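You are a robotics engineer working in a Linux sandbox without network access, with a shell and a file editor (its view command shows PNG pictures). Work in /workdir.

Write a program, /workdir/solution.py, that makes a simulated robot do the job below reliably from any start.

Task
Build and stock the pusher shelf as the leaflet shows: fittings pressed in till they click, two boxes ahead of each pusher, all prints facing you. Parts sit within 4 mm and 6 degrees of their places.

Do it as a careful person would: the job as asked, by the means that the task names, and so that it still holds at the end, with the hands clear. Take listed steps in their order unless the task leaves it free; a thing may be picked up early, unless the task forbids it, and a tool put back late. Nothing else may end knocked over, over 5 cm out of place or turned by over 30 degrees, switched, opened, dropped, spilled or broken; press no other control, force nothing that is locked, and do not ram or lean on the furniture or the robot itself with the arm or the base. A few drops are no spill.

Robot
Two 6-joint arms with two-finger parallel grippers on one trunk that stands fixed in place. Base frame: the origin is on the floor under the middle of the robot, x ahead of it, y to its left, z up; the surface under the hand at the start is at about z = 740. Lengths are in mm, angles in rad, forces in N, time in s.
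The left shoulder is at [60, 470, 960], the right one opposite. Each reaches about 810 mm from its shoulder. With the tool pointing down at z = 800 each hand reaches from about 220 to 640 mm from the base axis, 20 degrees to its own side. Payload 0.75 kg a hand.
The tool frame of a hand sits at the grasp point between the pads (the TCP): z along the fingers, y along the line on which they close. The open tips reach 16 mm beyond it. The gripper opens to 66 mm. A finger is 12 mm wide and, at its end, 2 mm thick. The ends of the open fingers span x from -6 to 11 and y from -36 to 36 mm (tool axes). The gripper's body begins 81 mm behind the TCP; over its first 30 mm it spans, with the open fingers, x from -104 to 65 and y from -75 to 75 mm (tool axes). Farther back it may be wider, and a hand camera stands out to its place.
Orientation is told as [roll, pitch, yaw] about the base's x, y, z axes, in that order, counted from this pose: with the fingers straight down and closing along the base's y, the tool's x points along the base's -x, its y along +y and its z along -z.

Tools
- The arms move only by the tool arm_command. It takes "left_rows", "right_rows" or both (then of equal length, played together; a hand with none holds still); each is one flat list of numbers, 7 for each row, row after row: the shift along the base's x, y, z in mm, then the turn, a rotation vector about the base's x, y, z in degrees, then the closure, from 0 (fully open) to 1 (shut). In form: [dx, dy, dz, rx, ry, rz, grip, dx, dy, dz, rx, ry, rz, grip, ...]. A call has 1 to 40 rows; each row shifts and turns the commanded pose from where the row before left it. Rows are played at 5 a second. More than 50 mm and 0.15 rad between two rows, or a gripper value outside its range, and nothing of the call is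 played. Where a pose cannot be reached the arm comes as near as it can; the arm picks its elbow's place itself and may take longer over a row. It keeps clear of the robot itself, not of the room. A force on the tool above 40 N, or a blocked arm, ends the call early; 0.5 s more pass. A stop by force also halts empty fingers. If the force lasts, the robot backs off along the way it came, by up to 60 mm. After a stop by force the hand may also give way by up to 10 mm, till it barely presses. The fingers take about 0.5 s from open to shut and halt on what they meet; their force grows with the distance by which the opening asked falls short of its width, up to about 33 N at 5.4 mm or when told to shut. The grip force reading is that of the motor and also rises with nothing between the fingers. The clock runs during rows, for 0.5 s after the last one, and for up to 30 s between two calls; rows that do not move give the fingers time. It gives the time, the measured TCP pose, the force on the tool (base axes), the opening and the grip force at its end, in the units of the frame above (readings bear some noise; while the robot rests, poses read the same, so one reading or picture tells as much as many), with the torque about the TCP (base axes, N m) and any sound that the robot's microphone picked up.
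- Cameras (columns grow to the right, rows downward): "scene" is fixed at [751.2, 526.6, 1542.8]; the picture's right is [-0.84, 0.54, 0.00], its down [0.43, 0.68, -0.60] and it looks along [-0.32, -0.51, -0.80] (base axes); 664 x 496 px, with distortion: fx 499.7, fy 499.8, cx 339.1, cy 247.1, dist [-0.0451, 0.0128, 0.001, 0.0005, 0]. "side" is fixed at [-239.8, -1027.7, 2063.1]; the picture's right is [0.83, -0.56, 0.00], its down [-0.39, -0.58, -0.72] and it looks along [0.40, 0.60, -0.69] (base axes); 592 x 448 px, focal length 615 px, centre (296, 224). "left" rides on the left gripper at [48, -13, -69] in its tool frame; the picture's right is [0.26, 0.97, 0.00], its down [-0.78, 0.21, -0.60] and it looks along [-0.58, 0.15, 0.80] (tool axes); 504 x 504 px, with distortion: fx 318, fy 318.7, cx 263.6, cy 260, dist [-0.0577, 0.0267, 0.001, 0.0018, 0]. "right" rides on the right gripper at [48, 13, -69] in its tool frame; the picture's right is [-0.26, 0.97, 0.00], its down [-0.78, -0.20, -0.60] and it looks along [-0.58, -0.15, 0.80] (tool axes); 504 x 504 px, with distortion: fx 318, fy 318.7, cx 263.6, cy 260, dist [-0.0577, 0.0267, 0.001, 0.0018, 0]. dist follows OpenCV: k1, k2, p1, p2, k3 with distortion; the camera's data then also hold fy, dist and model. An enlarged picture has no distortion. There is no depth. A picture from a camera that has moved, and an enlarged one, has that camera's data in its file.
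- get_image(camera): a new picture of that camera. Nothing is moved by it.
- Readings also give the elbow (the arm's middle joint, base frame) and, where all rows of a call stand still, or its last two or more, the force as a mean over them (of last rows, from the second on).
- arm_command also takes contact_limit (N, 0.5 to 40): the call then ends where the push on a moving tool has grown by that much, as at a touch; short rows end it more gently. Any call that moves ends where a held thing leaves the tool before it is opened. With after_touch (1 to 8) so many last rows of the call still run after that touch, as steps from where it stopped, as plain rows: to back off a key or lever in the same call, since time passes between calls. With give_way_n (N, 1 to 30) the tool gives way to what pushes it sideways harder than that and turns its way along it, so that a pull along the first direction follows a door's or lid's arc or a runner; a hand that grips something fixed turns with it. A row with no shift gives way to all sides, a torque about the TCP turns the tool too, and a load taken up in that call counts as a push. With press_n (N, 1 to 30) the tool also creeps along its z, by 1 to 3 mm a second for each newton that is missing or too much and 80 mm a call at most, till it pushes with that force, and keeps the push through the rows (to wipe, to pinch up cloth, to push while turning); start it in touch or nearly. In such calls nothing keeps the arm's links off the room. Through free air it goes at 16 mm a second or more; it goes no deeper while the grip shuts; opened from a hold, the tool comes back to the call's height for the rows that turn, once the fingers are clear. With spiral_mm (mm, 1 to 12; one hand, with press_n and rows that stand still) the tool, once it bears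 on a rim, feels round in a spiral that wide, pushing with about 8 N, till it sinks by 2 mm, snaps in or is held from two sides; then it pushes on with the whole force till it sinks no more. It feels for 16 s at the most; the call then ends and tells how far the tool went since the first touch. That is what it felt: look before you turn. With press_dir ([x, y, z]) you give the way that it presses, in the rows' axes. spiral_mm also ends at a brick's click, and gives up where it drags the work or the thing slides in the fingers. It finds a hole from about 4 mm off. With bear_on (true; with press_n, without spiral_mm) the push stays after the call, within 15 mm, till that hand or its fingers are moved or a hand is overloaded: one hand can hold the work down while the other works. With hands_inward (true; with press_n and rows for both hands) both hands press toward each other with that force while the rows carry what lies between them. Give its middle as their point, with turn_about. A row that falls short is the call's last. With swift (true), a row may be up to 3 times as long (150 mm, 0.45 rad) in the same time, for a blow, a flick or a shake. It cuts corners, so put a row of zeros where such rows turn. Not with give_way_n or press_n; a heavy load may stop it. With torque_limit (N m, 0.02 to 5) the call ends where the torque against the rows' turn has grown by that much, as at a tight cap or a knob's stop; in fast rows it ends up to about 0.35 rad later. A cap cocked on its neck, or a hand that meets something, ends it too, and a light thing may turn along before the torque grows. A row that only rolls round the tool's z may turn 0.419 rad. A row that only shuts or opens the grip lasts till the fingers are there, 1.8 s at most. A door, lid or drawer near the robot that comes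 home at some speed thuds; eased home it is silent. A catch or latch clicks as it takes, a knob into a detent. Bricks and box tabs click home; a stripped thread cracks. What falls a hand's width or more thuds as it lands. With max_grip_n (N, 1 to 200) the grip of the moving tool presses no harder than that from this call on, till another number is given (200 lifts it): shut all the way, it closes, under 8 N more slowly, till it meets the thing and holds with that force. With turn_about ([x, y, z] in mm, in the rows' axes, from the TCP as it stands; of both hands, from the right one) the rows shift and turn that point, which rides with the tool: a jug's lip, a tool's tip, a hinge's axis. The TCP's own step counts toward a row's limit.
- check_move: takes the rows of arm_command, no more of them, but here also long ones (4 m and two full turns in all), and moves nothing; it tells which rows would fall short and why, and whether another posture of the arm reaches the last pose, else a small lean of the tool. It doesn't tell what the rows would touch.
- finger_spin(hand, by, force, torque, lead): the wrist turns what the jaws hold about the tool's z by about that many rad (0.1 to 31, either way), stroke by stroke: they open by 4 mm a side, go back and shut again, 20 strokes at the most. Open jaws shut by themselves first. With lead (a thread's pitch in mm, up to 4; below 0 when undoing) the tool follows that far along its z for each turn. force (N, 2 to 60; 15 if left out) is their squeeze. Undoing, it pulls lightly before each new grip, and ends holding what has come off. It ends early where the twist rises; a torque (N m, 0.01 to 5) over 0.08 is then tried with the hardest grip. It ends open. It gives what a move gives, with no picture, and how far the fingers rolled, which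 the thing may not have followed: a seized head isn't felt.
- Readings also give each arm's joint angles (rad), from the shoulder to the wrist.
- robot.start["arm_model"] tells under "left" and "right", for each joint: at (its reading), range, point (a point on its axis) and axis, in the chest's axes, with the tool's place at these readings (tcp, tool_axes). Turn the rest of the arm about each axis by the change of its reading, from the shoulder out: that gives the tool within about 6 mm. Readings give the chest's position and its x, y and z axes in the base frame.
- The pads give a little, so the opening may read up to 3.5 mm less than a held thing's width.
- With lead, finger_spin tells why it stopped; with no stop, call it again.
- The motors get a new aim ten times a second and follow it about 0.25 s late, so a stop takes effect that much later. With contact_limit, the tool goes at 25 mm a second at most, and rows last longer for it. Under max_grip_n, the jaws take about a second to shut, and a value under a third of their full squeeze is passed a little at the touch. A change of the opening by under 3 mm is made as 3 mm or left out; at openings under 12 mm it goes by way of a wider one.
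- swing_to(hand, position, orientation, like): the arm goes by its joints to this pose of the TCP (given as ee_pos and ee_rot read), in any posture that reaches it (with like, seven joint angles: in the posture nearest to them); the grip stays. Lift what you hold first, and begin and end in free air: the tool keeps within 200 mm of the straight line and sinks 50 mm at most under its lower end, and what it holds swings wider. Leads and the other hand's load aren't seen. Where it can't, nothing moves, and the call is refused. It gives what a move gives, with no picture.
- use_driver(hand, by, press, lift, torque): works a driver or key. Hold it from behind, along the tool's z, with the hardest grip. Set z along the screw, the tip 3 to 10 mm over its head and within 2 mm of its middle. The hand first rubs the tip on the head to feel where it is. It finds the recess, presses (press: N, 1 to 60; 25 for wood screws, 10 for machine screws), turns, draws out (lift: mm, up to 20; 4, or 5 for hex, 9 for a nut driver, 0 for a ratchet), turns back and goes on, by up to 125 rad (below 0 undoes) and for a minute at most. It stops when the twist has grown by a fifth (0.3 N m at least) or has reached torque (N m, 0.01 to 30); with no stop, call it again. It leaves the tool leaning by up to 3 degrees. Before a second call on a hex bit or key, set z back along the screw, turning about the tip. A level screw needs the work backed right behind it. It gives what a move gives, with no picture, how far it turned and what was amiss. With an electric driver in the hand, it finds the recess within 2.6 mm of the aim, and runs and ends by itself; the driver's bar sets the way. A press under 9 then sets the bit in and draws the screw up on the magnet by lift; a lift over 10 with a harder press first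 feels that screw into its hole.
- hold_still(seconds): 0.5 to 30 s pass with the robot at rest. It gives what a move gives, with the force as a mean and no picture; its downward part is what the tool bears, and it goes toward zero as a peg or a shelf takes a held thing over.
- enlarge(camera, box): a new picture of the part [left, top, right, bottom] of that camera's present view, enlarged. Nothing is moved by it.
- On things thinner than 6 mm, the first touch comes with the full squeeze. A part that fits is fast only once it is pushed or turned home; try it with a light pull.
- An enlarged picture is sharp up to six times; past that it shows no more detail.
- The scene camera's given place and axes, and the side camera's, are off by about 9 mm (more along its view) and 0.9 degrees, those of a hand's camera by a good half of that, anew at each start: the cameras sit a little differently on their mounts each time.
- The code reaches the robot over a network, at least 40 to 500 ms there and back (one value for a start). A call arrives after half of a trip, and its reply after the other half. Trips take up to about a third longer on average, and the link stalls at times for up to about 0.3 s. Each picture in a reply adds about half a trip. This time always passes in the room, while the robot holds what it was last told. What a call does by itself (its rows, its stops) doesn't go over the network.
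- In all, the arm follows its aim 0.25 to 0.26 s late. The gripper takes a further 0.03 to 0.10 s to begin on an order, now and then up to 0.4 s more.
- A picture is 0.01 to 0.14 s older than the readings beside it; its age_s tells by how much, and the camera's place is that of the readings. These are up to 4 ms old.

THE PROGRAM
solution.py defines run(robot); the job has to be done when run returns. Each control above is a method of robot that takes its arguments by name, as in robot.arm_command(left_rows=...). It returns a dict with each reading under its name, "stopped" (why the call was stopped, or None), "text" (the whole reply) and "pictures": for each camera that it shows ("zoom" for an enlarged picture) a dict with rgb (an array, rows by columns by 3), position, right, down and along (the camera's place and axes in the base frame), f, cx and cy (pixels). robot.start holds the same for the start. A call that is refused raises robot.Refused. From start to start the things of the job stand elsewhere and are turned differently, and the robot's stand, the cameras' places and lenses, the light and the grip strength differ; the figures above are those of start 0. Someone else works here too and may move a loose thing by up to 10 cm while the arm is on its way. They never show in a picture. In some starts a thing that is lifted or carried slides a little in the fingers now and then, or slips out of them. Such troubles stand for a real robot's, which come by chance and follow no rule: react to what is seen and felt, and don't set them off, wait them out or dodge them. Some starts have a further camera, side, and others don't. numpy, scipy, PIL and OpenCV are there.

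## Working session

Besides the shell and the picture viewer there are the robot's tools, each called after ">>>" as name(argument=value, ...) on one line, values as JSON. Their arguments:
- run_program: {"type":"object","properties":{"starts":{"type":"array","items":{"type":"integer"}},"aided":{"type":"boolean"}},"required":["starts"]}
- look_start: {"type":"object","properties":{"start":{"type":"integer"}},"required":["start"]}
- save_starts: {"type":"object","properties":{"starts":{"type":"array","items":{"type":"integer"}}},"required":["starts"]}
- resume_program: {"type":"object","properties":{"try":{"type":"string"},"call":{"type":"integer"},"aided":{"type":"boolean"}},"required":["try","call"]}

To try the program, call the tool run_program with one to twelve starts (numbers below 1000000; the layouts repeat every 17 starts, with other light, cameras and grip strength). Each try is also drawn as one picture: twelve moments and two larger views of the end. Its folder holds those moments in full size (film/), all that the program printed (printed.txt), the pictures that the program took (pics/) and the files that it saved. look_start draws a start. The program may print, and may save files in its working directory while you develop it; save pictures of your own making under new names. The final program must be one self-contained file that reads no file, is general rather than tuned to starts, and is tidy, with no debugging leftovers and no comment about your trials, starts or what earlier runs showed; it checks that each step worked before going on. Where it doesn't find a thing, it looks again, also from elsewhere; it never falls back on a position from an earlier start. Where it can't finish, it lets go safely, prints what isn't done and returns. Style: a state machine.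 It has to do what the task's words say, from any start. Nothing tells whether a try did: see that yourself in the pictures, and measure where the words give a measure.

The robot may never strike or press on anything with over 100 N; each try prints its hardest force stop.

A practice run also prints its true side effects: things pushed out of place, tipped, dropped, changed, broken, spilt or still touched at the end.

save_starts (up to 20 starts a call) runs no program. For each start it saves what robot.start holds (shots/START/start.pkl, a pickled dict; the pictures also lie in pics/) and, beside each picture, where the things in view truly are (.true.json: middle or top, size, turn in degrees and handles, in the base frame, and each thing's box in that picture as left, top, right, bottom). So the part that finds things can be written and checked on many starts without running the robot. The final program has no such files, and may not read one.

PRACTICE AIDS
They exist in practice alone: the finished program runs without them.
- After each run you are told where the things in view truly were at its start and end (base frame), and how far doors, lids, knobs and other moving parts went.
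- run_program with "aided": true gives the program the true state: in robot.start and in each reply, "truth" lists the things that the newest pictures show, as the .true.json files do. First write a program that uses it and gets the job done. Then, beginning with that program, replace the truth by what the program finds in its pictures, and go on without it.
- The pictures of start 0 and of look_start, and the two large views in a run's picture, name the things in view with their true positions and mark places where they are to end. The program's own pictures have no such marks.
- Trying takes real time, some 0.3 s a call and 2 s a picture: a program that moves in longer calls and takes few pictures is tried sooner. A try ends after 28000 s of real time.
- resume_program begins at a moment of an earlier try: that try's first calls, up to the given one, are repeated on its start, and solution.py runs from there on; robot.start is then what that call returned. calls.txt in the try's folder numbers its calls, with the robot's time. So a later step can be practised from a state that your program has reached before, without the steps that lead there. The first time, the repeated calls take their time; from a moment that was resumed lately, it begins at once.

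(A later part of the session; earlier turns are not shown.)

```bash
cd /workdir; cat tmp/q4.py; cat dev/ed.py; cat build.py; cat dev/stripgap.py
```

```text
exec(open('/workdir/dev/lib.py').read())
import re
for run in sys.argv[1:]:
    run=os.path.basename(run);L=open(rundir(run)+'/log.txt').read()
    m=re.search(r'\[(\d+) t=\d+\] reach strip',L)
    if not m: continue
    job,_=job_at(run,int(m[1]),'choose');w=job.world;step=job.todo[0];th=[t for t in w.loose if t.kind=='strip'][0];fam=GRIPS['strip'][0]
    old=w.seat_scores(th,step,0)[0];poses=w.deck.pose@way_in(step);tools=poses[-1]@fam.pose
    pick=w.pick_scores('right',th,th.pose)[0]
    near=join([t.hull for t in w.built]);g=(fingers(3)+HAND).at(shift(z=6)@tools).gap(near,20)
    gh=(HAND).at(shift(z=6)@tools).gap(near,20)
    lean=np.round(np.arctan2(fam.pose[:,0,2],-fam.pose[:,2,2])/DEG);flip=np.sign(fam.pose[:,1,1]);x=apply(fam.pose,TIP)[:,0]
    print(run,w.deck.pose[:2,3],'stretch %.0f'%w.stretch(w.deck.pose),'stand',w.stand.pose[:2,3])
    ok=np.flatnonzero((old>-500)&(g>-1));ok=ok[np.argsort(-(old+np.maximum(pick,-30))[ok])]
    print('   ',len(ok),'of',(old>-500).sum(),' | '.join('x%.0f l%.0f f%+d s%.0f p%.0f g%.1f h%.0f'%(x[i],lean[i],flip[i],old[i],max(pick[i],-99),g[i],gh[i]) for i in ok[:4]))
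def sub(f,a,b,end=None):
    import glob
    f=glob.glob('/workdir/src/'+f+'*')[0] if len(f)==1 else f
    s=open(f).read()
    if end: i=s.index(a);a=s[i:s.index(end,i+1)]
    assert s.count(a)==1,(f,a[:60],s.count(a));open(f,'w').write(s.replace(a,b))
#!/usr/bin/env python3
"""build.py final | dev [extra.py] | resume RUN CALL [extra.py]"""
import sys,glob,pickle,base64,zlib
src=''.join(open(f).read() for f in sorted(glob.glob('/workdir/src/*.py')));a=sys.argv[1:]
if a[0]!='final':
    src+=open('/workdir/dev/log.py').read()
    if a[0]=='resume':
        exec(open('/workdir/dev/lib.py').read());run=rundir(a[1]);n=int(a[2]);C=calls(run);n0=C[0][1].get('n',0)
        S=[s for s in states(run) if s[0]==n];S=S[0] if len(a)<4 or a[3].endswith('.py') else [s for s in S if s[1]==a[3]][0]
        rd={}
        for c in C[:n-n0+1]: rd.update({k:v for k,v in c[2].items() if k!='pictures'})
        start=first_start(run);start={'pictures':{k:dict(p,rgb=np.zeros(p['rgb'].shape,np.uint8)) for k,p in start['pictures'].items()}}
        src+='\nimport zlib as _z\n_RESUME=_pickle.loads(_z.decompress(_b64.b64decode(%r)))\n'%base64.b64encode(zlib.compress(pickle.dumps((*S,start,rd))))
        print('resume',run,S[:2])
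    if a[-1].endswith('.py'): src+='\n'+open(a[-1]).read()
open('/workdir/solution.py','w').write(src)
exec(open('/workdir/dev/lib.py').read())
import re
for run in sys.argv[1:]:
    run=os.path.basename(run);S=states(run);L=open(rundir(run)+'/log.txt').read()
    for i,s in enumerate(S):
        if s[1]=='fit_in':
            job=Job(FakeRobot(first_start(run))) if 0 else None
            job,_=job_at(run,s[0],'fit_in') if s[0]>600 and L.find('reach strip')<L.find('[%d t='%s[0]) else (None,0)
            if job and job.plan.thing.kind=='strip':
                a=job.builder;w=job.world;home=job.way_in()[-1]
                near=join([t.hull for t in w.built if t.kind!='strip'])
                gaps=[(fingers(3)+HAND).at(w.deck.pose@shift(z=6)@home@turn(X,e*DEG)@invert(a.load.pose)).gap(near,20) for e in (0,4,8)]
                seg=L[L.find('[%d t='%s[0],L.find('reach strip')):];seg=seg[:seg.find('\n[',seg.find('fit_in'))]
                print(run,'tips',apply(invert(a.load.pose),TIP),'lean %.0f'%(np.arccos(-a.load.grip.pose[2,2])/DEG),'gaps',np.array(gaps),'presses',seg.count(' ease '),'calls',S[i+1][0]-s[0],S[i+1][1],S[i+2][1]);break
```

```bash
cd /workdir; export OMP_NUM_THREADS=1 OPENBLAS_NUM_THREADS=1; cat src/b_shapes.py | sed -n 150,319p; python3 tmp/q4.py runs/054*
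```

```text
        step = (end - start)[edge] / counts[edge, None]
        return start[edge] + index[:, None] * step, start[edge] + (index[:, None] + 1) * step


def tipped(axis, *angles):
    return [turn(axis, angle * DEG) for angle in angles]


STRIP = blocks(WHITE, (-90, 90, -1.5, 1.5, 0, 36))
BOX, BOX_ROUNDING = (-24, 24, -14, 14, 0, 82), 0.4
SHAPES = {
    "deck": Shape(deck_blocks(), "dark", hull=blocks(BLACK, (-114, 114, -88.5, 88.5, 0, DECK_TOP)),
                  slides=[(x, 0, 0) for x in (-56, -28, -14, 14, 28, 56)] + [(0, -13, 0), (0, 13, 0)]),
    "slab": Shape(blocks(BLACK, (-114, 114, -88.5, 88.5, 0, DECK_TOP)), "dark"),
    "leaflet": Shape(blocks(WHITE, (-210, 210, 0, 2, 0, 305)).at(turn(X, -32 * DEG)), "pale"),
    "stand": Shape(blocks(WOOD, (-130, 130, -35, 35, 0, 15)), "wood"),
    "track": Shape(blocks(GREY, (-15, 15, -70, 70, 0, 9), (-15, 15, 62, 70, 9, 21))
                   + blocks(WHITE, (-13, 13, -67, -63.5, 9, 61.5), (-13, 13, -63.5, -43.5, 9, 13.5),
                            (-6, 6, -58, -48, 13.5, 26))
                   + blocks(CREAM, (-4, 4, -43.5, 62, 9, 9.4)), "pale", tipped(Y, 90, -90)),
    "divider": Shape(blocks(WHITE, (-7, 7, -70, 70, 0, 5)) + blocks(CLEAR, (-1.2, 1.2, -70, 70, 5, 44)), "pale",
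                     tipped(Y, 98.4, -98.4)),
    "fence": Shape(blocks(CLEAR, (-90, 90, -2, 2, 0, 55)), "pale", tipped(X, 90)),
    "strip": Shape(STRIP + join([blocks(look, (x - 26.2, x + 26.2, -1.52, -1.48, 22.7, 34))
                                 for x, look in zip((-56.1, 0, 56.1), BOX_LOOKS.values())]), "pale", tipped(X, 90, -90), hull=STRIP),
    "flag": Shape(blocks(GREY, (-7, 7, -5, 5, 0, 26)) + blocks(YELLOW, (-19.5, 19.5, -1, 1, 26, 86)), "yellow",
                  tipped(X, 93.5, -93.5)),
    **{hue: Shape(blocks(look, BOX).grown(-BOX_ROUNDING), hue, tipped(X, 90, -90) + tipped(Y, 90, -90), hull=blocks(look, BOX))
       for hue, look in BOX_LOOKS.items()},
}


class Thing:
    """A thing on the table, in a hand, or in a seat on a base: the stand or the deck."""

    def __init__(self, kind, pose):
        self.kind, self.shape, self.pose = kind, SHAPES[kind], pose
        self.base = self.seat = None
        self.moves = 0

    def put_on(self, base, seat):
        """From now on the thing goes along with the deck or the stand."""
        self.base, self.seat, self.pose = base, seat, base.pose @ seat

    @property
    def parts(self):
        return self.shape.parts.at(self.pose)

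    @property
    def hull(self):
        return self.shape.hull.at(self.pose)

    @property
    def middle(self):
        return self.hull.corners().mean((0, 1))

    @property
    def is_propped(self):
        """Whether it lies loose on or against another thing, and not flat on the table."""
        heights, *flat = (np.sort(self.shape.hull.at(pose).corners()[..., Z]) for pose in (shift(z=-TABLE) @ self.pose, *self.shape.rests))
        return not self.base and bool(abs(flat - heights).max((1, 2)).min() > 4)

    def outline(self, view, scene):
        """The pieces of its edges that the view shows, and the step in colour to expect across each."""
        eye = view.pose[:3, 3]
        distance = norm(self.middle - eye)
        start, end = self.shape.pieces(np.clip(12 * distance / view.focal[0], 3, 14))
        first, last = apply(self.pose, start) - eye, apply(self.pose, end) - eye
        middle = (first + last) / 2
        shown = view.shows(first + eye) & view.shows(last + eye) & (norm(np.cross(unit(first), unit(last))) * view.focal[0] > 2)
        if not shown.any():
            return start[shown], end[shown], start[shown]
        aside, middle = 0.35 * unit(np.cross(last, first))[shown], middle[shown]
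        offsets = scene.poses[:, :3, 3] - eye
        in_the_way = norm(np.cross(offsets[:, None], unit(middle))).min(1) < norm(scene.halves) + 1
        depths, colours = scene[in_the_way].trace(eye, unit(np.concatenate([middle - aside, middle + aside])))
        depths, colours = depths.reshape(2, -1), colours.reshape(2, -1, 3)
        step = (colours[1] - colours[0]) / colours.mean((0, 2))[:, None]
        seen = (depths.min(0) > norm(middle) - 2.5) & ((norm(step) > 0.005) | (abs(depths[1] - depths[0]) > 3))
        return start[shown][seen], end[shown][seen], step[seen]


# -------------------------------------------------------------------------------------------------- grips

Grip = namedtuple("Grip", "pose width opening merit")
DOWN = (0, 0, -1)


def pinches(across, width, tips, toward=DOWN, play=16, merit=0.0, flush=False):
    """Grips that close along an axis of a thing, with the fingertips at these places, at several leans.

    In a flush grip it is the lower corner of the tips that keeps its depth as the tool leans.
    """
    poses, merits = [], []
    for (*tip, worth), lean, flip in itertools.product(tips, np.arange(-45, 46, 7.5) * DEG, (1, -1)):
        closing = flip * np.eye(3)[across]
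        place = np.array(tip) - flush * 4.8 * abs(np.sin(lean)) * np.array(toward)
        poses.append(make_pose(np.column_stack([np.cross(closing, toward), closing, toward]), place)
                     @ turn(Y, lean) @ shift(*-TIP))
        merits.append(merit + worth - flush * 4 * abs(lean))
    return Grip(np.array(poses), width, min(width + play, FULL_OPENING), np.array(merits))


def from_both_faces(across, width, face, depth, tips, **options):
    """Flush grips for a thing that lies on either of two opposite faces."""
    return [pinches(across, width, [np.array(tip) + side * depth * np.eye(4)[face] for tip in tips],
                    tuple(side * np.eye(3)[face]), flush=True, **options) for side in (1, -1)]


def along_x(z, *places):
    return [(x, 0, z, -abs(x) / 14) for x in places]


def along_y(z, *places):
    return [(0, y, z, -abs(y) / 14) for y in places]


GRIPS = {
    "deck": [pinches(across, width, [(x, y, 11.8, -np.hypot(x, y) / 12) for x in xs for y in ys], play=11, flush=True)
             for across, width, xs, ys in ((X, 41, TRACK_X, (-40, -20, 0, 25, 50)), (X, 36.5, [95.8], (-20, 5, 30)),
                                           (X, 8.2, [-109.9], (-20, 5, 30)), (Y, 25.7, TRACK_X, [-75.6]), (Y, 9.5, TRACK_X, [83.8]))],
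    "track": [pinches(X, 30, along_y(5.2, -15, 0, 15, 30), flush=True), pinches(Y, 3.5, [(0, -65.2, 47, 0)], merit=-8),
              *from_both_faces(Y, 3.5, X, 0, [(0, -65.2, 40, -8)]), *from_both_faces(Z, 9, X, 0, along_y(4.5, -15, 10, 35), merit=-8),
              pinches(X, 30, along_y(7, -20, 0, 20), toward=(0, 0, 1), flush=True)],
    "divider": [pinches(X, 2.4, along_y(30, -50, -25, -12, 0, 12, 25, 50)),
                *from_both_faces(Z, 44, X, 7.5, along_y(22, -50, -35, 0, 35, 50))],
    "fence": [pinches(Y, 4, along_x(41, -80, -56, 0, 56, 80)),
              *from_both_faces(Z, 55, Y, 2.5, along_x(27.5, -65, -40, 0, 40, 65))],
    "strip": [pinches(Y, 3, along_x(27, -75, -50, -25, 0, 25, 50, 75), play=13),
              *from_both_faces(Z, 36, Y, 2, along_x(18, -65, -40, 0, 40, 65))],
    "flag": [pinches(Y, 10, [(0, 0, 15, 0)], flush=True), pinches(Y, 2, [(0, 0, 70, 0)], merit=-4),
             *from_both_faces(X, 14, Y, 3, [(0, 0, 8, 0)]), *from_both_faces(Y, 2, X, -4, [(0, 0, 45, -4), (0, 0, 70, -4)])],
    **dict.fromkeys(BOX_LOOKS, [pinches(Y, 28, [(0, 0, 65, 0)], flush=True), pinches(X, 48, [(0, 0, 60, 0)], merit=-2),
                                *from_both_faces(X, 48, Y, 2, [(0, 0, z, -2) for z in (18, 41, 64)]),
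                                *from_both_faces(Y, 28, X, -4, [(0, 0, z, -2) for z in (18, 41, 64)])]),
}


# -------------------------------------------------------------------------------------------- the leaflet

Step = namedtuple("Step", "stage name kind seat")
LANES = ("left", "middle", "right")
STEPS = [
    *(Step(1, f"{lane} track", "track", shift(x, POCKET_Y, POCKET_FLOOR)) for lane, x in zip(LANES, TRACK_X)),
    *(Step(2, f"divider {n}", "divider", shift(x, POCKET_Y, POCKET_FLOOR)) for n, x in enumerate(DIVIDER_X, 1)),
    Step(3, "fence", "fence", shift(-14, -69.2, 5)),
    *(Step(4 + 2 * lane + row, f"{('first', 'second')[row]} {hue} box", hue, shift(TRACK_X[lane], -53.2, 20.2))
      for lane, hue in enumerate(BOX_LOOKS) for row in (0, 1)),
    Step(10, "price strip", "strip", shift(-14, -80.7, 5.5)),
    Step(11, "flag", "flag", shift(98, -74.5, 6.5)),
]
IN_STAND = {"fence": shift(-30, 20, 4), "strip": shift(-30, -20, 6), "flag": shift(112, 0, 4)}
REVERSIBLE, CLICKING = ("divider",), ("track", "divider", "fence", "flag")


def way_in(step):
    """The part's poses on the deck, from where it waits to where it is let go.

    The strip leans forward, so that the rear finger clears the fence and the boxes.  The fence comes down a
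    little short of its slot, as a hand that meets a rim skids away from its shoulder.
    """
    if step.kind in BOX_LOOKS:
        second = step.name.startswith("second")
        return np.array([shift(step.seat[X, 3], y, z) for y, z in
                         ((-92 if second else -84, 66), (-48, 66), (-49, 39 if second else 21))])
    rim = DECK_TOP - step.seat[Z, 3]
    if step.kind == "strip":
        return np.array([shift(0, y, z) @ step.seat @ turn(X, 14 * DEG) for y, z in ((-2, 60), (-2, rim + 3), (0, 0))])
    short = 1.2 * (step.kind == "fence")
    return np.array([shift(short, -short, z) @ step.seat for z in ({"track": 24, "flag": 30}.get(step.kind, 52), rim + 3, 0)])
054_start107 [ 587.1 -186.3] stretch 644 stand [417.2 100.4]
    94 of 142 x75 l-15 f+1 s8 p4 g5.2 h20 | x0 l0 f+1 s16 p-99 g5.9 h13 | x0 l0 f-1 s16 p-99 g5.9 h12 | x0 l-7 f-1 s15 p-99 g2.6 h3
054_start108 [ 543.8 -148.5] stretch 632 stand [315.3  76.6]
    105 of 159 x0 l-15 f+1 s14 p13 g3.5 h20 | x25 l-7 f+1 s14 p12 g4.5 h17 | x25 l-7 f-1 s14 p11 g4.5 h6 | x25 l-15 f+1 s11 p13 g3.4 h20
054_start109 [438.6 -56.1] stretch 641 stand [291.7  73.6]
    84 of 112 x0 l-15 f+1 s13 p14 g3.8 h20 | x0 l-7 f-1 s15 p11 g3.3 h3 | x25 l-7 f-1 s14 p12 g4.8 h6 | x25 l-15 f-1 s11 p13 g0.6 h1
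054_start110 [ 534.7 -156.2] stretch 616 stand [386.6  62.5]
    99 of 144 x0 l-15 f+1 s13 p10 g3.6 h20 | x25 l-15 f+1 s11 p11 g3.4 h20 | x25 l-15 f-1 s11 p10 g0.2 h0 | x50 l-7 f+1 s11 p10 g4.5 h17
054_start111 [ 555.2 -186.9] stretch 613 stand [389.6  85.3]
    107 of 164 x25 l-15 f+1 s11 p8 g3.2 h20 | x25 l-23 f+1 s10 p8 g2.0 h20 | x50 l-15 f+1 s9 p9 g3.7 h20 | x50 l-23 f+1 s8 p10 g3.2 h20
054_start112 [476.6 -89.2] stretch 633 stand [324. -11.]
    97 of 131 x0 l-7 f+1 s15 p16 g4.9 h18 | x0 l0 f+1 s14 p17 g5.9 h13 | x0 l0 f-1 s14 p16 g5.9 h11 | x0 l-7 f-1 s14 p16 g1.8 h2
054_start113 [ 509.9 -104.9] stretch 639 stand [339.2  52.1]
    95 of 127 x0 l-7 f+1 s15 p12 g4.7 h17 | x0 l-15 f+1 s14 p14 g3.6 h20 | x25 l-7 f+1 s14 p13 g4.5 h17 | x0 l-7 f-1 s15 p11 g2.9 h3
054_start114 [ 503.6 -110.6] stretch 632 stand [333.2  86. ]
    98 of 146 x0 l-15 f+1 s13 p11 g3.5 h20 | x25 l-7 f+1 s14 p10 g4.6 h17 | x50 l-7 f+1 s12 p11 g4.6 h17 | x25 l-15 f+1 s11 p11 g3.5 h20
054_start115 [475.4 -89.8] stretch 631 stand [298.   16.9]
    95 of 123 x0 l-7 f-1 s15 p16 g2.9 h3 | x0 l0 f-1 s16 p15 g5.8 h13 | x0 l-7 f+1 s15 p15 g4.5 h18 | x0 l0 f+1 s14 p15 g5.8 h13
054_start116 [ 545.7 -148.8] stretch 633 stand [367.9 120.2]
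    106 of 158 x50 l-15 f+1 s9 p7 g3.6 h20 | x50 l-23 f+1 s7 p8 g3.1 h20 | x25 l-23 f+1 s9 p6 g2.1 h19 | x75 l-7 f+1 s9 p5 g5.1 h17
054_start117 [ 550.1 -153. ] stretch 635 stand [370.8  55.1]
    105 of 157 x0 l-15 f+1 s14 p12 g3.7 h20 | x25 l-7 f+1 s14 p11 g4.7 h18 | x25 l-7 f-1 s14 p10 g4.7 h6 | x25 l-15 f+1 s11 p12 g3.6 h20
054_start118 [489.7 -86.4] stretch 645 stand [319.9  50.4]
    94 of 120 x0 l-7 f+1 s15 p13 g4.2 h17 | x0 l-15 f+1 s14 p15 g3.2 h20 | x0 l-7 f-1 s15 p13 g1.5 h1 | x25 l-7 f+1 s14 p14 g4.2 h17
```

```bash
cd /workdir; export OMP_NUM_THREADS=1 OPENBLAS_NUM_THREADS=1; python3 dev/stripgap.py runs/050* runs/053* runs/054* 2>&1 | cut -c1-160; grep -c "hand_over strip" runs/05[034]*/log.txt | grep -v ':0'
```

```text
050_start66 tips [ 5.9  0.2 22.5] lean 15 gaps [ 2.3  6.9 10.3] presses 2 calls 33 check press_home
050_start67 tips [-7.  0. 26.] lean 8 gaps [2.6 5.2 8.5] presses 2 calls 33 check step_done
050_start68 tips [-5.8  0.1 25.9] lean 0 gaps [ 5.5 11.  14.4] presses 2 calls 38 check step_done
050_start69 tips [-5.  -0.3 20.6] lean 30 gaps [-12.9  -8.6  -4.2] presses 5 calls 85 recover insert
050_start70 tips [-5.3 -0.  23.9] lean 0 gaps [ 4.9 10.2 13.7] presses 1 calls 13 check step_done
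050_start71 tips [-5.3 -0.1 24.5] lean 8 gaps [1.2 3.8 8.5] presses 2 calls 24 check step_done
050_start73 tips [-1.1 -0.  29.2] lean 38 gaps [-9.5 -6.  -1.5] presses 4 calls 93 recover insert
050_start74 tips [ 4.9  0.2 24.1] lean 15 gaps [ 2.9  7.7 11.2] presses 1 calls 26 check press_home
050_start78 tips [ 5.4  0.2 26.5] lean 8 gaps [ 4.4  9.7 13.5] presses 2 calls 32 check step_done
050_start81 tips [-4.3  0.1 22.5] lean 8 gaps [-0.5  2.1  7.4] presses 1 calls 13 check press_home
053_start100 tips [ 4.7  0.3 24.5] lean 15 gaps [ 3.   7.8 11.3] presses 1 calls 17 check press_home
053_start101 tips [ 5.6  0.5 23.8] lean 8 gaps [ 2.4  7.5 11.7] presses 1 calls 22 check press_home
053_start102 tips [-5.2  0.  24.6] lean 0 gaps [ 4.9 10.3 13.7] presses 1 calls 23 check press_home
053_start103 tips [-5.1 -0.1 20.2] lean 30 gaps [-12.6  -8.3  -3.9] presses 1 calls 35 check step_done
053_start104 tips [-5.3 -0.1 27.1] lean 0 gaps [ 5.8 10.7 15.1] presses 4 calls 72 check press_home
053_start105 tips [ 2.3  0.1 23.6] lean 8 gaps [ 3.5  8.6 12.3] presses 2 calls 36 check press_home
053_start106 tips [ 4.6 -0.3 25.8] lean 0 gaps [ 5.8 11.2 14.8] presses 2 calls 37 check step_done
053_start95 tips [-3.   0.3 23.4] lean 0 gaps [ 4.8  9.9 13.3] presses 2 calls 31 check step_done
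053_start96 tips [ 4.4  0.3 23.8] lean 15 gaps [ 2.9  7.6 11. ] presses 3 calls 34 check step_done
053_start97 tips [ 6.4  0.5 26.2] lean 15 gaps [ 2.9  7.8 11.8] presses 1 calls 12 check press_home
053_start98 tips [-4.8  0.  24.4] lean 8 gaps [1.  3.6 8.1] presses 1 calls 17 check press_home
053_start99 tips [54.9  0.2 22.9] lean 23 gaps [2.1 5.5 9. ] presses 1 calls 17 check press_home
054_start107 tips [-3.3  0.1 18.4] lean 38 gaps [-11.7 -10.5 -10.5] presses 0 calls 22 recover insert
054_start108 tips [ 4.6 -0.1 24.4] lean 15 gaps [ 3.6  8.4 11.8] presses 1 calls 15 check press_home
054_start109 tips [ 5.3  0.4 23.4] lean 15 gaps [ 2.6  7.1 10.5] presses 1 calls 13 check press_home
054_start110 tips [ 5.9  0.1 24.8] lean 15 gaps [ 3.3  8.1 11.6] presses 1 calls 16 check press_home
054_start111 tips [-2.8  0.  21. ] lean 30 gaps [-11.9  -7.4  -2.8] presses 4 calls 67 check step_done
054_start112 tips [ 4.1  0.1 24.3] lean 8 gaps [ 4.8  9.6 13. ] presses 1 calls 18 check press_home
054_start113 tips [ 5.4  0.  23.5] lean 8 gaps [ 4.   9.1 12.6] presses 3 calls 50 check press_home
054_start114 tips [ 5.4  0.2 23.4] lean 15 gaps [ 2.9  7.5 11. ] presses 2 calls 40 check press_home
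054_start115 tips [-4.9  0.2 23.4] lean 8 gaps [-0.2  2.3  7.6] presses 1 calls 29 check press_home
054_start116 tips [-25.2  -0.2  21.6] lean 30 gaps [-13.8  -9.8  -5.6] presses 2 calls 82 recover insert
054_start117 tips [ 5.5 -0.1 25. ] lean 15 gaps [ 2.7  7.5 11.3] presses 1 calls 24 check step_done
054_start118 tips [ 6.6  0.  22.6] lean 8 gaps [ 3.3  8.3 12.1] presses 3 calls 38 check press_home
```

```bash
cd /workdir; cat src/f_eyes.py; cat src/d_arm.py
```

```text
# ----------------------------------------------------------------------------------------------- looking

FIXED = np.zeros(6)
ON_TABLE = np.array([4, 4, 0, 0, 0, 0.04])
IN_SLOT = np.array([1.5, 1.5, 1, 0.04, 0.015, 0.015])
BORNE = np.array([6, 6, 3, 0.02, 0.02, 0.12])
PROPPED = np.array([3, 3, 1.5, 0.03, 0.03, 0.04])
ON_DECK = np.array([2.5, 2.5, 2.5, 0.08, 0.04, 0.03])
IN_LANE = np.array([2.5, 0.7, 2.5, 0.012, 0.06, 0.012])
JOINT_DRIFT = np.array([0.003, 0.003, 0.003, 0.006, 0.006, 0.006])
FAR, NEAR = (26, 16, 9, 5, 3), (18, 12, 12, 8, 5, 3, 3)
FOUND, SURE = 0.3, 0.45
# Pale and clear things are easily imagined in other things' edges, so more is asked of them.
LEAST_MERIT = {"track": 0.5, "divider": 0.7, "fence": 0.55, "strip": 0.55}

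# Viewpoints of the left arm, mirrored for the right: x, y, azimuth, elevation, distance and roll.
DECK_VIEWS = ((0, 0, -10, 45, 380, 25), (0, 0, -85, 48, 340, -20), (0, 0, -125, 58, 350, 0), (0, 0, -45, 70, 330, 40))
CLOSE_VIEWS = ((0, 0, -30, 80, 360, 0), (0, 0, 15, 58, 340, 0), (0, 0, -85, 58, 340, 0))
TABLE_VIEWS = ((370, 60, -25, 78, 370, 0), (560, 60, -35, 62, 400, 0), (330, 330, 0, 80, 400, 0), (600, 340, 0, 68, 410, 0),
               (480, 430, -75, 85, 400, 0), (480, 230, -80, 62, 370, 0), (480, 330, 70, 65, 360, 0))
TABLE_REGION = np.array([[190.0, -520.0], [850.0, 580.0]])


class Eyes:
    """Takes pictures with the hand cameras and brings the world up to date from them."""

    def __init__(self, link, world):
        self.link, self.world, self.arms = link, world, world.arms
        self.misses = Counter()

    def look(self, arm, target=None, radius=110.0):
        """A view from where the hand is; with a target, the part around it enlarged."""
        if target is None:
            picture = self.link.call("get_image", camera=arm.side)["pictures"][arm.side]
        else:
            lens = self.link.robot.start["pictures"][arm.side]
            x, y, depth = apply(invert(arm.tool @ arm.mount), target)
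            size = min(lens["rgb"].shape[:2])
            half = np.clip(radius * lens["f"] / depth, 45, size / 2)
            column, row = np.clip(np.array([x, y]) * lens["f"] / depth + [lens["cx"], lens["cy"]], half, size - half)
            box = [int(edge) for edge in (column - half, row - half, column + half, row + half)]
            picture = self.link.call("enlarge", camera=arm.side, box=box)["pictures"]["zoom"]
        view, other = View(picture, arm), self.arms[OTHER[arm.side]]
        view.others = arm_blocks(other.side, other.joints, other.width)
        return view

    def measure(self, views, freedoms, reaches, steady=None):
        """Fits things, each with its freedom, and the drift of the joints, except those of a steady arm.

        Gives the share of each outline that fits.  Nothing is changed if the first thing is not there.
        """
        world, things = self.world, list(freedoms)
        starts = np.array([world.likely_pose(thing) for thing in things])
        pivots = np.array([make_pose(start[:3, :3], TIP) if thing in world.holders
                           else shift(*thing.shape.hull.at(start).corners().mean((0, 1))) for thing, start in zip(things, starts)])
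        spreads = np.array([FIXED if side == steady else JOINT_DRIFT for side in self.arms] + list(freedoms.values()))
        initial = np.array([arm.offsets - arm.usual_offsets for arm in self.arms.values()] + [FIXED] * len(things))
        free = spreads > 0

        def place(values):
            motions = initial.copy()
            motions[free] = values
            for arm, drift in zip(self.arms.values(), motions):
                arm.offsets = arm.usual_offsets + drift
            for view in views:
                arm = self.arms[view.side]
                view.pose = tool_pose(arm.side, view.joints + arm.offsets) @ arm.mount
            world.set_local_poses(dict(zip(things, pivots @ twist(motions[2:]) @ invert(pivots) @ starts)))

        around = [thing for thing in world.things if thing not in freedoms]
        match = fit(views, things, place, spreads[free], reaches, around, initial=initial[free], thorough=True)
        shares = {thing: share(match, index) for index, thing in enumerate(things)}
        if shares[things[0]] < FOUND:
            place(initial[free])
        world.set_local_poses({thing: start for thing, start in zip(things[1:], starts[1:])
                               if shares[thing] < (FOUND if thing in world.holders or thing.base else SURE)})
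        return shares

    def freedom(self, thing):
        """How far a thing may have shifted and turned; the ends of the clear fence are too faint to trust."""
        world = self.world
        trust = np.array([0.4 if thing.kind == "fence" else 1, 1, 1, 1, 1, 1])
        if thing in world.holders:
            _, closing, along = abs(world.local_pose(thing)[:3, :3])
            return trust * np.append(2.5 - 2.1 * closing, 0.027 + 0.053 * closing - 0.015 * along)
        if thing.base is world.stand:
            return trust * IN_SLOT
        if thing.base and thing.kind in BOX_LOOKS:
            return IN_LANE
        return ON_DECK if thing.base else PROPPED if thing.is_propped else ON_TABLE

    def landmarks(self, views, *things):
        """Things, and the others near them that the views show, each with its freedom."""
        hulls = join([thing.hull for thing in things])
        near = [thing for thing in self.world.things if thing.kind != "leaflet" and not (thing.base and thing.kind in BOX_LOOKS)
                and thing not in self.world.holders and thing.hull.gap(hulls, 80) < 80 and any(view.shows(thing.hull.corners()).any() for view in views)]
        return {thing: FIXED if thing.base and thing not in things else self.freedom(thing) for thing in (*things, *near)}

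    def with_riders(self, thing):
        """A thing with a wide freedom, and what it carries."""
        return {thing: 1.5 * self.freedom(thing), **{rider: FIXED for rider in self.world.things if rider.base is thing}}

    def catch(self, views, thing):
        """Tries a thing at several poses near its own, as it may have slid, and keeps the one that fits best."""
        world = self.world
        steady = OTHER[world.holders[thing].side] if thing in world.holders else None
        freedoms = self.with_riders(thing)

        def present():
            return world.local_pose(thing), [arm.offsets for arm in self.arms.values()]

        def restore(pose, offsets):
            for arm, own in zip(self.arms.values(), offsets):
                arm.offsets = own
            world.set_local_poses({thing: pose})

        pose, offsets = best = present()
        guesses = [guess for guess in pose @ shift(*thing.shape.slides.T) if freedoms[thing][Z] or abs(guess - pose)[Z, 3] < 2]
        if steady:
            guesses += list(shift(*TIP) @ turn(Y, np.array([-15, -8, 8, 15]) * DEG) @ shift(*-TIP) @ pose)
        least = FOUND
        for k, guess in enumerate(guesses):
            restore(guess, offsets)
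            found = self.measure(views, freedoms, FAR, steady)[thing] - 0.09 * (k > 0)
            if found > least:
                least, best = found, present()
            if least > 0.8:
                break
        restore(*best)

    def confirm(self, views, *things, afresh=False):
        """Measures things among their neighbours; it is trouble if one is not about where it was."""
        shares = dict.fromkeys(things, 0) if afresh else self.measure(views, self.landmarks(views, *things), NEAR)
        doubtful = [thing for thing in things if shares[thing] < SURE]
        for thing in dict.fromkeys(thing.base if thing.base is self.world.stand else thing for thing in doubtful):
            self.catch(views, thing)
        if doubtful:
            shares = self.measure(views, self.landmarks(views, *things), NEAR)
        for thing in things:
            if shares[thing] < FOUND:
                raise Trouble(f"the {thing.kind} is not where it was")

    # -- finding things

    def find(self, views, wanted, region, toppled=False, propped=False):
        """Searches a region for things that are not known yet, as many of each kind as are wanted.

        The more often a fallen thing was sought in vain, the less is asked of a guess at it.
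        """
        world, wanted = self.world, Counter(wanted)
        chart = Chart([view.without(world.things) for view in views], *region)
        guesses = [guess for kind, count in wanted.items() for guess in
                   candidates(chart, kind, SHAPES[kind].rests[:2 if kind == "divider" else None if toppled else 1], 2 * count + 2)]
        strays = [thing for kind in wanted if propped for thing in Swarm(views, kind, world.things, world.random).search(region.mean(0), 14)]
        guesses += [(merit_of(views, thing, world.things), thing) for thing in strays]
        for merit, thing in sorted(guesses, key=lambda guess: 0.05 * (guess[1] in strays) - guess[0]):
            least = LEAST_MERIT.get(thing.kind, 0.5) * 0.9 * 0.85 ** self.misses[thing.kind] if thing in strays else LEAST_MERIT.get(thing.kind, 0)
            if merit > max(least, FOUND) and wanted[thing.kind] > 0 and world.has_room_for(thing):
                wanted[thing.kind] -= 1
                world.things.append(thing if thing.kind in BOX_LOOKS or thing in strays else polished(chart.views, thing))
        if propped:
            self.misses = Counter({kind: self.misses[kind] + 1 for kind in +wanted})

    def audit(self, views):
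        """Finds deck and stand anew, and forgets the parts on the table that the views show to be gone."""
        world = self.world
        for base in (world.deck, world.stand):
            self.follow(views, base)
        for thing in (thing for thing in world.loose if not thing.base):
            shown = [view for view in best_views(views, thing) if view.shows(thing.hull.corners()).mean() > 0.7]
            if len(shown) > 1 and self.measure(shown, self.landmarks(shown, thing), NEAR)[thing] * (0.5 + likeness(shown, thing)) < SURE:
                world.things.remove(thing)

    def follow(self, views, base):
        """Looks for the deck or the stand at and around its old place; what it carries goes along."""
        world, old = self.world, base.pose
        chart = Chart(views, old[:2, 3] - 240, old[:2, 3] + 240)
        found = [rival.pose for merit, rival in candidates(chart, "slab" if base is world.deck else "stand", [np.eye(4)], 3) if merit > FOUND]
        best, least = old, FOUND
        for k, pose in enumerate([old, *found]):
            world.set_local_poses({base: pose @ turn(Z, np.pi * (pose[:2, X] @ old[:2, X] < 0))})
            shown = [view for view in best_views(views, base) if view.shows(base.hull.corners()).mean() > 0.6]
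            if len(shown) > 1:
                merit = self.measure(shown, self.with_riders(base), FAR)[base] - 0.03 * (k > 0)
                if merit > least:
                    best, least = base.pose, merit
            elif k == 0:
                break
        world.set_local_poses({base: best})

    def find_stand_parts(self, views):
        """Finds which way round the stand is, by its flag, and what it holds."""
        stand = self.world.stand

        def yellowness(pose):
            card = apply(pose @ IN_STAND["flag"], [(x, 0, z) for x in (-12, 0, 12) for z in (35, 55, 75)])
            return sum((view.shows(card) & hues(view.image)["yellow"][tuple(view.project(card).astype(int).clip(0, 500).T[::-1])]).sum()
                       for view in views)

        stand.pose = max((stand.pose, stand.pose @ turn(Z, np.pi)), key=yellowness)
        self.world.expect_in_stand(IN_STAND)

    def find_leaflet(self, views):
        """The leaflet's board stands behind the deck; if it is not seen, it is taken to be right behind it."""
        world = self.world
        back, (x, y) = world.deck.hull.corners()[..., X].max(), world.deck.pose[:2, 3]
        chart = Chart([view.without(world.things) for view in views], (x + 60, y - 200), (x + 330, y + 200))
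        boards = [Thing("leaflet", on_table(*pose[:2, 3], FACING_ROBOT + wrap(2 * (yaw_of(pose) - FACING_ROBOT)) / 2))
                  for pose in chart.search("leaflet", np.eye(4), 4)]
        guesses = [(share(settle(best_views(views, board, 5), board, reaches=(20, 12, 7, 4, 3))), board) for board in boards]
        guesses = [(found, board) for found, board in guesses if found > 0.45 and board.pose[X, 3] > back]
        world.things.append(max(guesses, key=lambda guess: guess[0])[1] if guesses
                            else Thing("leaflet", on_table(back + 50, y, FACING_ROBOT)))

    def recalibrate(self, views):
        """Calibrates the arms on the things that show best; tells how well the deck fits for the worse arm."""
        things = [thing for thing in self.world.things if thing.kind in ("deck", "stand", *BOX_LOOKS)]
        match = fit(views, things, *calibration(self.arms, views, things, 0.5), (8, 5, 3, 3))
        for arm in self.arms.values():
            arm.usual_offsets = arm.offsets
        sides = np.array([view.side for view in views])
        return min(share(Match(*(part[sides == side] for part in match))) for side in self.arms)


# -------------------------------------------------------------------------------------------------- arms

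Load = namedtuple("Load", "thing grip pose")
LEVER = np.array([1, 1, 1, 200, 200, 200])


def squared(pose, grip):
    """A thing's pose in the tool frame, once the fingers have centred it and squared it up between them."""
    pinch = shift(*apply(grip.pose, TIP))
    slip = difference(invert(grip.pose) @ pinch, pose @ pinch) * [1, 0, 1, 0, 1, 0]
    return shift(*TIP) @ twist(slip) @ shift(*-TIP) @ invert(grip.pose)


class Link:
    """The robot's controls, with its newest readings and what it has heard."""

    def __init__(self, robot):
        self.robot = robot
        self.readings = dict(robot.start)
        self.clicks = 0

    def call(self, control, **arguments):
        try:
            reply = getattr(self.robot, control)(**arguments)
        except self.robot.Refused as refusal:
            raise Trouble(f"{control} was refused: {refusal}") from refusal
        self.readings.update(reply)
        self.clicks += any(sound in str(reply.get("heard")) for sound in ("snap", "click"))
        return reply


class Arm:
    """One arm.  Its joints and its tool are the true ones: the readings plus the calibrated offsets.

    A joint rests below the motor's aim by its sag, and trails it by its play, so the aim is kept count of.
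    """

    SAG = np.array([0, -18, -11, 0, 1, 0]) * 1e-3
    PLAY = np.array([4, 13, 7, 2.5, 1.5, 5]) * 1e-3
    STIFFNESS = np.array([200.0, 265.0, 227.0, 40.0, 37.0, 25.0])

    def __init__(self, link, side):
        self.link, self.side = link, side
        self.offsets = self.usual_offsets = np.zeros(6)
        self.aim, self.burden = self.read_joints, np.zeros(6)
        self.closure = 0.0
        self.load = None
        along = unit(np.array([-0.577, 0.1526 * SIGN[side], 0.8024]))
        right = unit(np.array([0.1526 * SIGN[side], 0.577, 0.0]))
        self.mount = make_pose(np.array([right, np.cross(along, right), along]).T, [47.9, -12.7 * SIGN[side], -69.1])

    def reading(self, name):
        return np.array(self.link.readings[f"{self.side}_{name}"], float)

    @property
    def read_joints(self):
        rotation = Rotation.from_euler("xyz", self.reading("ee_rot")).as_matrix()
        return solve_joints(self.side, make_pose(rotation, self.reading("ee_pos")) @ TOOL_DOWN)

    @property
    def joints(self):
        return self.read_joints + self.offsets

    @property
    def lead(self):
        return self.aim - self.read_joints

    @property
    def tool(self):
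        return tool_pose(self.side, self.joints)

    @property
    def width(self):
        return float(self.reading("width"))

    @property
    def is_bearing(self):
        return self.reading("contact_force")[Z] > 9

    @property
    def holding(self):
        """Whether the fingers still have the width of their load between them."""
        return self.load is not None and max(0.6, self.load.grip.width - 4) < self.width < self.load.grip.width + 3

    def blocks(self, joints=None):
        """The arm with its load, now or at other joint angles."""
        joints = self.joints if joints is None else joints
        body = arm_blocks(self.side, joints, self.width)
        return body + self.load.thing.shape.hull.at(tool_pose(self.side, joints) @ self.load.pose) if self.load else body

    def send(self, rows, **options):
        """Plays rows of shifts and turns; a stop, a pose out of reach or a lost load is trouble."""
        for first in range(0, len(rows), 40):
            flat = [float(value) for row in rows[first:first + 40] for value in (*row, self.closure)]
            reply = self.link.call("arm_command", **{f"{self.side}_rows": flat}, **options)
            short, lost = "out of reach" in reply["text"] and not options, self.load and not self.holding
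            expected = options or self.burden.any() and "left the tool" in str(reply["stopped"])
            if reply["stopped"] or short or lost or options:
                self.aim, self.burden = self.read_joints - self.SAG * bool(reply["stopped"]), np.zeros(6)
            if self.load:
                self.load.thing.pose = self.tool @ self.load.pose
            if lost:
                raise Trouble(f"the {self.load.thing.kind} has left the {self.side} hand")
            if short:
                raise Trouble(f"the {self.side} arm cannot reach that far")
            if reply["stopped"] and not expected:
                raise Trouble(f"the {self.side} arm was stopped: {reply['stopped']}")

    def play(self, aims, stride):
        """Moves the motors' aim through joint angles."""
        rows, aims = [], [self.aim, *(np.array(aims) - self.offsets)]
        for first, last in zip(aims, aims[1:]):
            for count in itertools.count(1):
                poses = tool_pose(self.side, np.linspace(first, last, count + 1) + self.SAG)
                steps = difference(poses[:-1], poses[1:])
                if norm(steps[:, :3]).max() <= stride and norm(steps[:, 3:]).max() <= min(0.14, stride / 200):
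                    break
            rows += list(steps / [1, 1, 1, DEG, DEG, DEG]) + [np.zeros(6)] * (stride > 30)
        self.aim = aims[-1]
        self.send(rows + [np.zeros(6)] * (1 + (stride > 10)))

    def follow(self, path, stride=45.0, free=True):
        """Moves through joint angles, leading each joint by its play; a free move also corrects the count of the aim."""
        self.offsets = self.usual_offsets + (self.offsets - self.usual_offsets) * np.exp(-norm(path[-1] - self.joints) ** 2)
        mark, lead, aims = self.joints, np.clip(self.lead, -self.PLAY, self.PLAY), []
        for joints in path:
            moving = abs(joints - mark) > 0.001
            mark, lead = np.where(moving, joints, mark), np.where(moving, np.sign(joints - mark) * self.PLAY, lead)
            aims.append(joints + lead)
        self.play(aims, stride)
        if free:
            self.aim = self.aim - np.clip(0.45 * (path[-1] - self.joints), -stride / 1500, stride / 1500)

    def line_to(self, goal, stride):
        path = solve_joints(self.side, between(self.tool, goal, int(norm(difference(self.tool, goal) * LEVER) / stride) + 1))
        if joint_room(path[1:]).min() < min(-0.15, joint_room(path[0])):
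            raise Trouble(f"the {self.side} arm cannot reach that far")
        return path[1:]

    def go_straight(self, goal, stride=20.0, free=True):
        self.follow(self.line_to(goal, stride), stride * 1.2, free)

    def haul(self, goal):
        """Moves the tool in a straight line and keeps up the force that it exerts."""
        self.play(self.line_to(goal, 10.0) + self.lead, 12.0)

    def home_in(self, goal, point=TIP, tolerance=1.0, tries=3, height_weight=0.7):
        """Brings a point of the tool frame, and the yaw, to their goal; gives what is left.

        Small errors are taken up by the wrist and the shoulder alone, as the other joints stick.  Where the
        tool bears on something, it goes no lower.
        """
        weights, wanted_place = np.array([1, 1, height_weight, 70]), apply(goal, point)
        for attempt in itertools.count():
            if self.is_bearing:
                goal = shift(z=max((apply(self.tool, point) - apply(goal, point))[Z], 0)) @ goal
            error = difference(self.tool @ shift(*point), goal @ shift(*point))[[0, 1, 2, 5]]
            if abs(error * weights).max() < tolerance or attempt == tries:
                if self.is_bearing:
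                    self.ease()
                return wanted_place - apply(self.tool, point)
            if norm(error[:2]) > 3:
                change = solve_joints(self.side, goal) - self.joints
            else:
                slopes = jacobian(self.side, self.joints, point)[[0, 1, 2, 5]]
                used, wanted = ([1, 3, 4, 5], [0, 1, 2, 3]) if abs(error * weights)[Z] > 0.7 * tolerance else ([3, 4, 5], [0, 1, 3])
                change = np.zeros(6)
                change[used] = np.linalg.solve(slopes[wanted][:, used], error[wanted])
            self.follow([self.joints + change], 8.0)

    def rise(self, height):
        self.go_straight(raised(self.side, self.tool, height))

    def back_off(self):
        """Draws an empty hand back along its fingers, and lifts a full one, as far as the joints allow."""
        ways = ((0, 50), (25, 40)) if self.load else ((65, 0), (40, 30), (0, 60))
        goals = [raised(self.side, self.tool @ shift(z=-back), height) for back, height in ways]
        self.go_straight(max(goals, key=lambda goal: min(joint_room(solve_joints(self.side, goal)), -0.05)))

    def strain(self, force, point=TIP):
        """How far each motor has to aim beyond its joint for a point to press down with this force."""
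        return jacobian(self.side, self.joints, point)[Z] * -force / 1000 / self.STIFFNESS

    def push(self, force, point=TIP):
        """Leans on a point with this much more downward force."""
        self.play([self.joints + self.lead + self.strain(force, point)], 4.0)

    def press(self, limit, point=TIP):
        """Pushes down harder and harder, till something clicks, the force is at its limit or the tool slides off."""
        clicks, start = self.link.clicks, self.tool
        for _ in range(int(limit / 5) + 2):
            if self.link.clicks > clicks or self.reading("contact_force")[Z] > limit - 2 or norm((self.tool - start)[:3, 3]) > 18:
                break
            self.push(5, point)

    def touch_down(self):
        """Lowers the tool till it sinks no more."""
        for _ in range(4):
            height = self.tool[Z, 3]
            self.go_straight(shift(z=-3) @ self.tool, 4.0, free=False)
            if self.tool[Z, 3] > height - 1.2:
                break
        if self.is_bearing:
            self.ease()

    def take_weight(self, force):
        """Pulls up with this force, and from then on counts that pull as sag."""
        self.go_straight(shift(z=1) @ self.tool, 4.0, free=False)
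        aim = self.aim
        self.push(-force)
        self.aim, self.burden = aim, self.aim - aim

    def feel_in(self, force):
        """Feels round for the opening that the load stands on the rim of; if it finds none, the push stays."""
        self.send([np.zeros(6)], press_n=force, spiral_mm=4, press_dir=[0, 0, -1])
        if not self.link.readings["stopped"]:
            self.aim = self.aim + self.strain(force + 4)

    def ease(self):
        """Takes back the force that the tool exerts."""
        self.aim, self.burden = self.aim + self.burden, np.zeros(6)
        self.play([self.joints], 10.0)

    def open_to(self, width):
        closure = float(np.clip(1 - width / FULL_OPENING, 0, 1))
        if closure != self.closure:
            self.closure = closure
            self.send([np.zeros(6)])

    def take(self, thing, grip):
        self.open_to(0)
        self.load = Load(thing, grip, squared(invert(self.tool) @ thing.pose, grip))
        if not self.holding:
            raise Trouble(f"the {self.side} hand has missed the {thing.kind}")
        thing.base = None

    def let_go(self, play):
        self.load = None
        self.open_to(self.width + play)
```

```bash
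cd /workdir; grep -h "hand_over" runs/05[034]*/log.txt | awk '{print $3,$4}' | sort | uniq -c; grep -l "hand_over \(strip\|fence\|flag\)" runs/05[034]*/log.txt; grep -h "reach \(strip\|fence\|flag\)" runs/054*/log.txt | cut -c1-170 | head -50
```

```text
    103 hand_over 
[598 t=1224] reach fence fence score 14 at [441.7 132.5 771.5] legs [('left', 4, 38), ('right', 4, 15)]
[611 t=1251] reach fence fence score 15 at [438.4 129.4 771.5] legs [('right', 4, 23)]
[938 t=1898] reach strip price strip score 15 at [400.4 132.3 764. ] legs [('left', 3, 23), ('right', 3, 38)]
[1187 t=2296] reach strip None score 45 at [404.  -91.1 758. ] legs [('right', 3, 0)]
[1206 t=2330] reach strip None score 41 at [ 415.7 -151.   758. ] legs [('right', 3, 0)]
[1258 t=2428] reach strip None score 40 at [ 394.8 -149.5  741.5] legs [('right', 36, 90)]
[1276 t=2466] reach strip None score 38 at [ 398.1 -152.   741.5] legs [('right', 36, 90)]
[1296 t=2496] reach strip None score 39 at [ 396.6 -166.6  741.5] legs [('right', 36, 90)]
[500 t=975] reach fence fence score 22 at [330.1 109.4 771.5] legs [('right', 4, 8)]
[844 t=1626] reach strip price strip score 26 at [290.3 102.6 764. ] legs [('right', 3, 15)]
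[894 t=1724] reach flag flag score 27 at [337.9 -33.4 778.5] legs [('right', 10, 0)]
[616 t=1266] reach fence fence score 28 at [312.9 102.1 771.5] legs [('right', 4, 15)]
[965 t=2019] reach strip price strip score 27 at [271.8 103.6 764. ] legs [('right', 3, 15)]
[1013 t=2128] reach flag flag score 27 at [290.3 -37.7 778.5] legs [('right', 10, 0)]
[834 t=1296] reach fence fence score 20 at [411.7  94.2 771.5] legs [('right', 4, 15)]
[1172 t=1854] reach strip price strip score 23 at [365.5  91.7 764. ] legs [('right', 3, 15)]
[1225 t=1947] reach flag flag score 26 at [391.6 -48.1 778.5] legs [('right', 10, 0)]
[569 t=960] reach fence fence score 18 at [412.  111.3 771.5] legs [('right', 4, 15)]
[956 t=1591] reach strip price strip score 21 at [369.5 115.2 764. ] legs [('right', 3, 30)]
[1043 t=1694] reach flag flag score 25 at [393.7 -26.6 778.5] legs [('right', 10, 0)]
[585 t=1023] reach fence fence score 33 at [337.4  17.6 771.5] legs [('right', 4, 0)]
[917 t=1602] reach strip price strip score 32 at [303.5  18.7 764. ] legs [('right', 3, 8)]
[968 t=1693] reach flag flag score 27 at [ 325.1 -126.3  778.5] legs [('right', 10, 0)]
[550 t=1015] reach fence fence score 28 at [359.1  82.5 771.5] legs [('right', 4, 15)]
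[878 t=1604] reach strip price strip score 28 at [319.5  82.3 764. ] legs [('right', 3, 8)]
[964 t=1749] reach flag flag score 27 at [340.8 -58.5 778.5] legs [('right', 10, 0)]
[593 t=1121] reach fence fence score 23 at [346.5 117.8 771.5] legs [('right', 4, 23)]
[957 t=1782] reach strip price strip score 24 at [310.6 114.2 764. ] legs [('right', 3, 15)]
[1032 t=1908] reach flag flag score 27 at [343.1 -28.4 778.5] legs [('right', 10, 0)]
[488 t=871] reach fence fence score 32 at [318.8  46.6 771.5] legs [('right', 4, 8)]
[836 t=1412] reach strip price strip score 32 at [278.5  47.2 764. ] legs [('right', 3, 8)]
[900 t=1527] reach flag flag score 27 at [295.2 -95.  778.5] legs [('right', 10, 0)]
[625 t=1122] reach fence fence score 15 at [385.1 152.3 771.5] legs [('right', 4, 23)]
[955 t=1719] reach strip price strip score 17 at [347.4 149.9 764. ] legs [('right', 3, 30)]
[1085 t=1891] reach flag flag score 24 at [369.9  12.5 778.5] legs [('right', 10, 15)]
[533 t=938] reach fence fence score 25 at [389.7  86.  771.5] legs [('right', 4, 23)]
[896 t=1540] reach strip price strip score 26 at [352.   85.9 764. ] legs [('right', 3, 15)]
[939 t=1610] reach flag flag score 27 at [368.  -61.  778.5] legs [('right', 10, 0)]
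[482 t=929] reach fence fence score 28 at [342.3  83.2 771.5] legs [('right', 4, 15)]
[818 t=1539] reach strip price strip score 29 at [299.1  79.8 764. ] legs [('right', 3, 8)]
[890 t=1670] reach flag flag score 27 at [323.1 -61.1 778.5] legs [('right', 10, 0)]
```

```bash
cd /workdir; grep -h "reach \(strip\|fence\|flag\)" runs/05[034]*/log.txt | grep "('left'.*('right'\|('right'.*('left'" ; grep -l "reach \(strip\|fence\|flag\).*('left'" runs/05[034]*/log.txt; python3 dev/brief.py 054_start107 590 700 | cut -c1-170 | head -60
```

```text
[1027 t=2063] reach strip price strip score 15 at [398.8 135.7 764. ] legs [('left', 3, 23), ('right', 3, 38)]
[598 t=1224] reach fence fence score 14 at [441.7 132.5 771.5] legs [('left', 4, 38), ('right', 4, 15)]
[938 t=1898] reach strip price strip score 15 at [400.4 132.3 764. ] legs [('left', 3, 23), ('right', 3, 38)]
runs/050_start73/log.txt
runs/054_start107/log.txt
 SNAP
[598 t=1224] reach fence fence score 14 [(left, 4, 38), (right, 4, 15)] !!reach the fence has been moved 601:recover 603:search
[611 t=1251] reach fence fence score 15 [(right, 4, 23)] 622:pick 624:insert 628:fit_in SNAP
[643 t=1317] reach teal first teal box score 26 [(right, 28, 8)] 651:pick 653:insert 657:stock 673:check
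[678 t=1385] reach teal None score 24 [(left, 28, 0)] 687:pick 689:set_down
[697 t=1422] reach teal second teal box score 28 [(right, 28, 15)]
```

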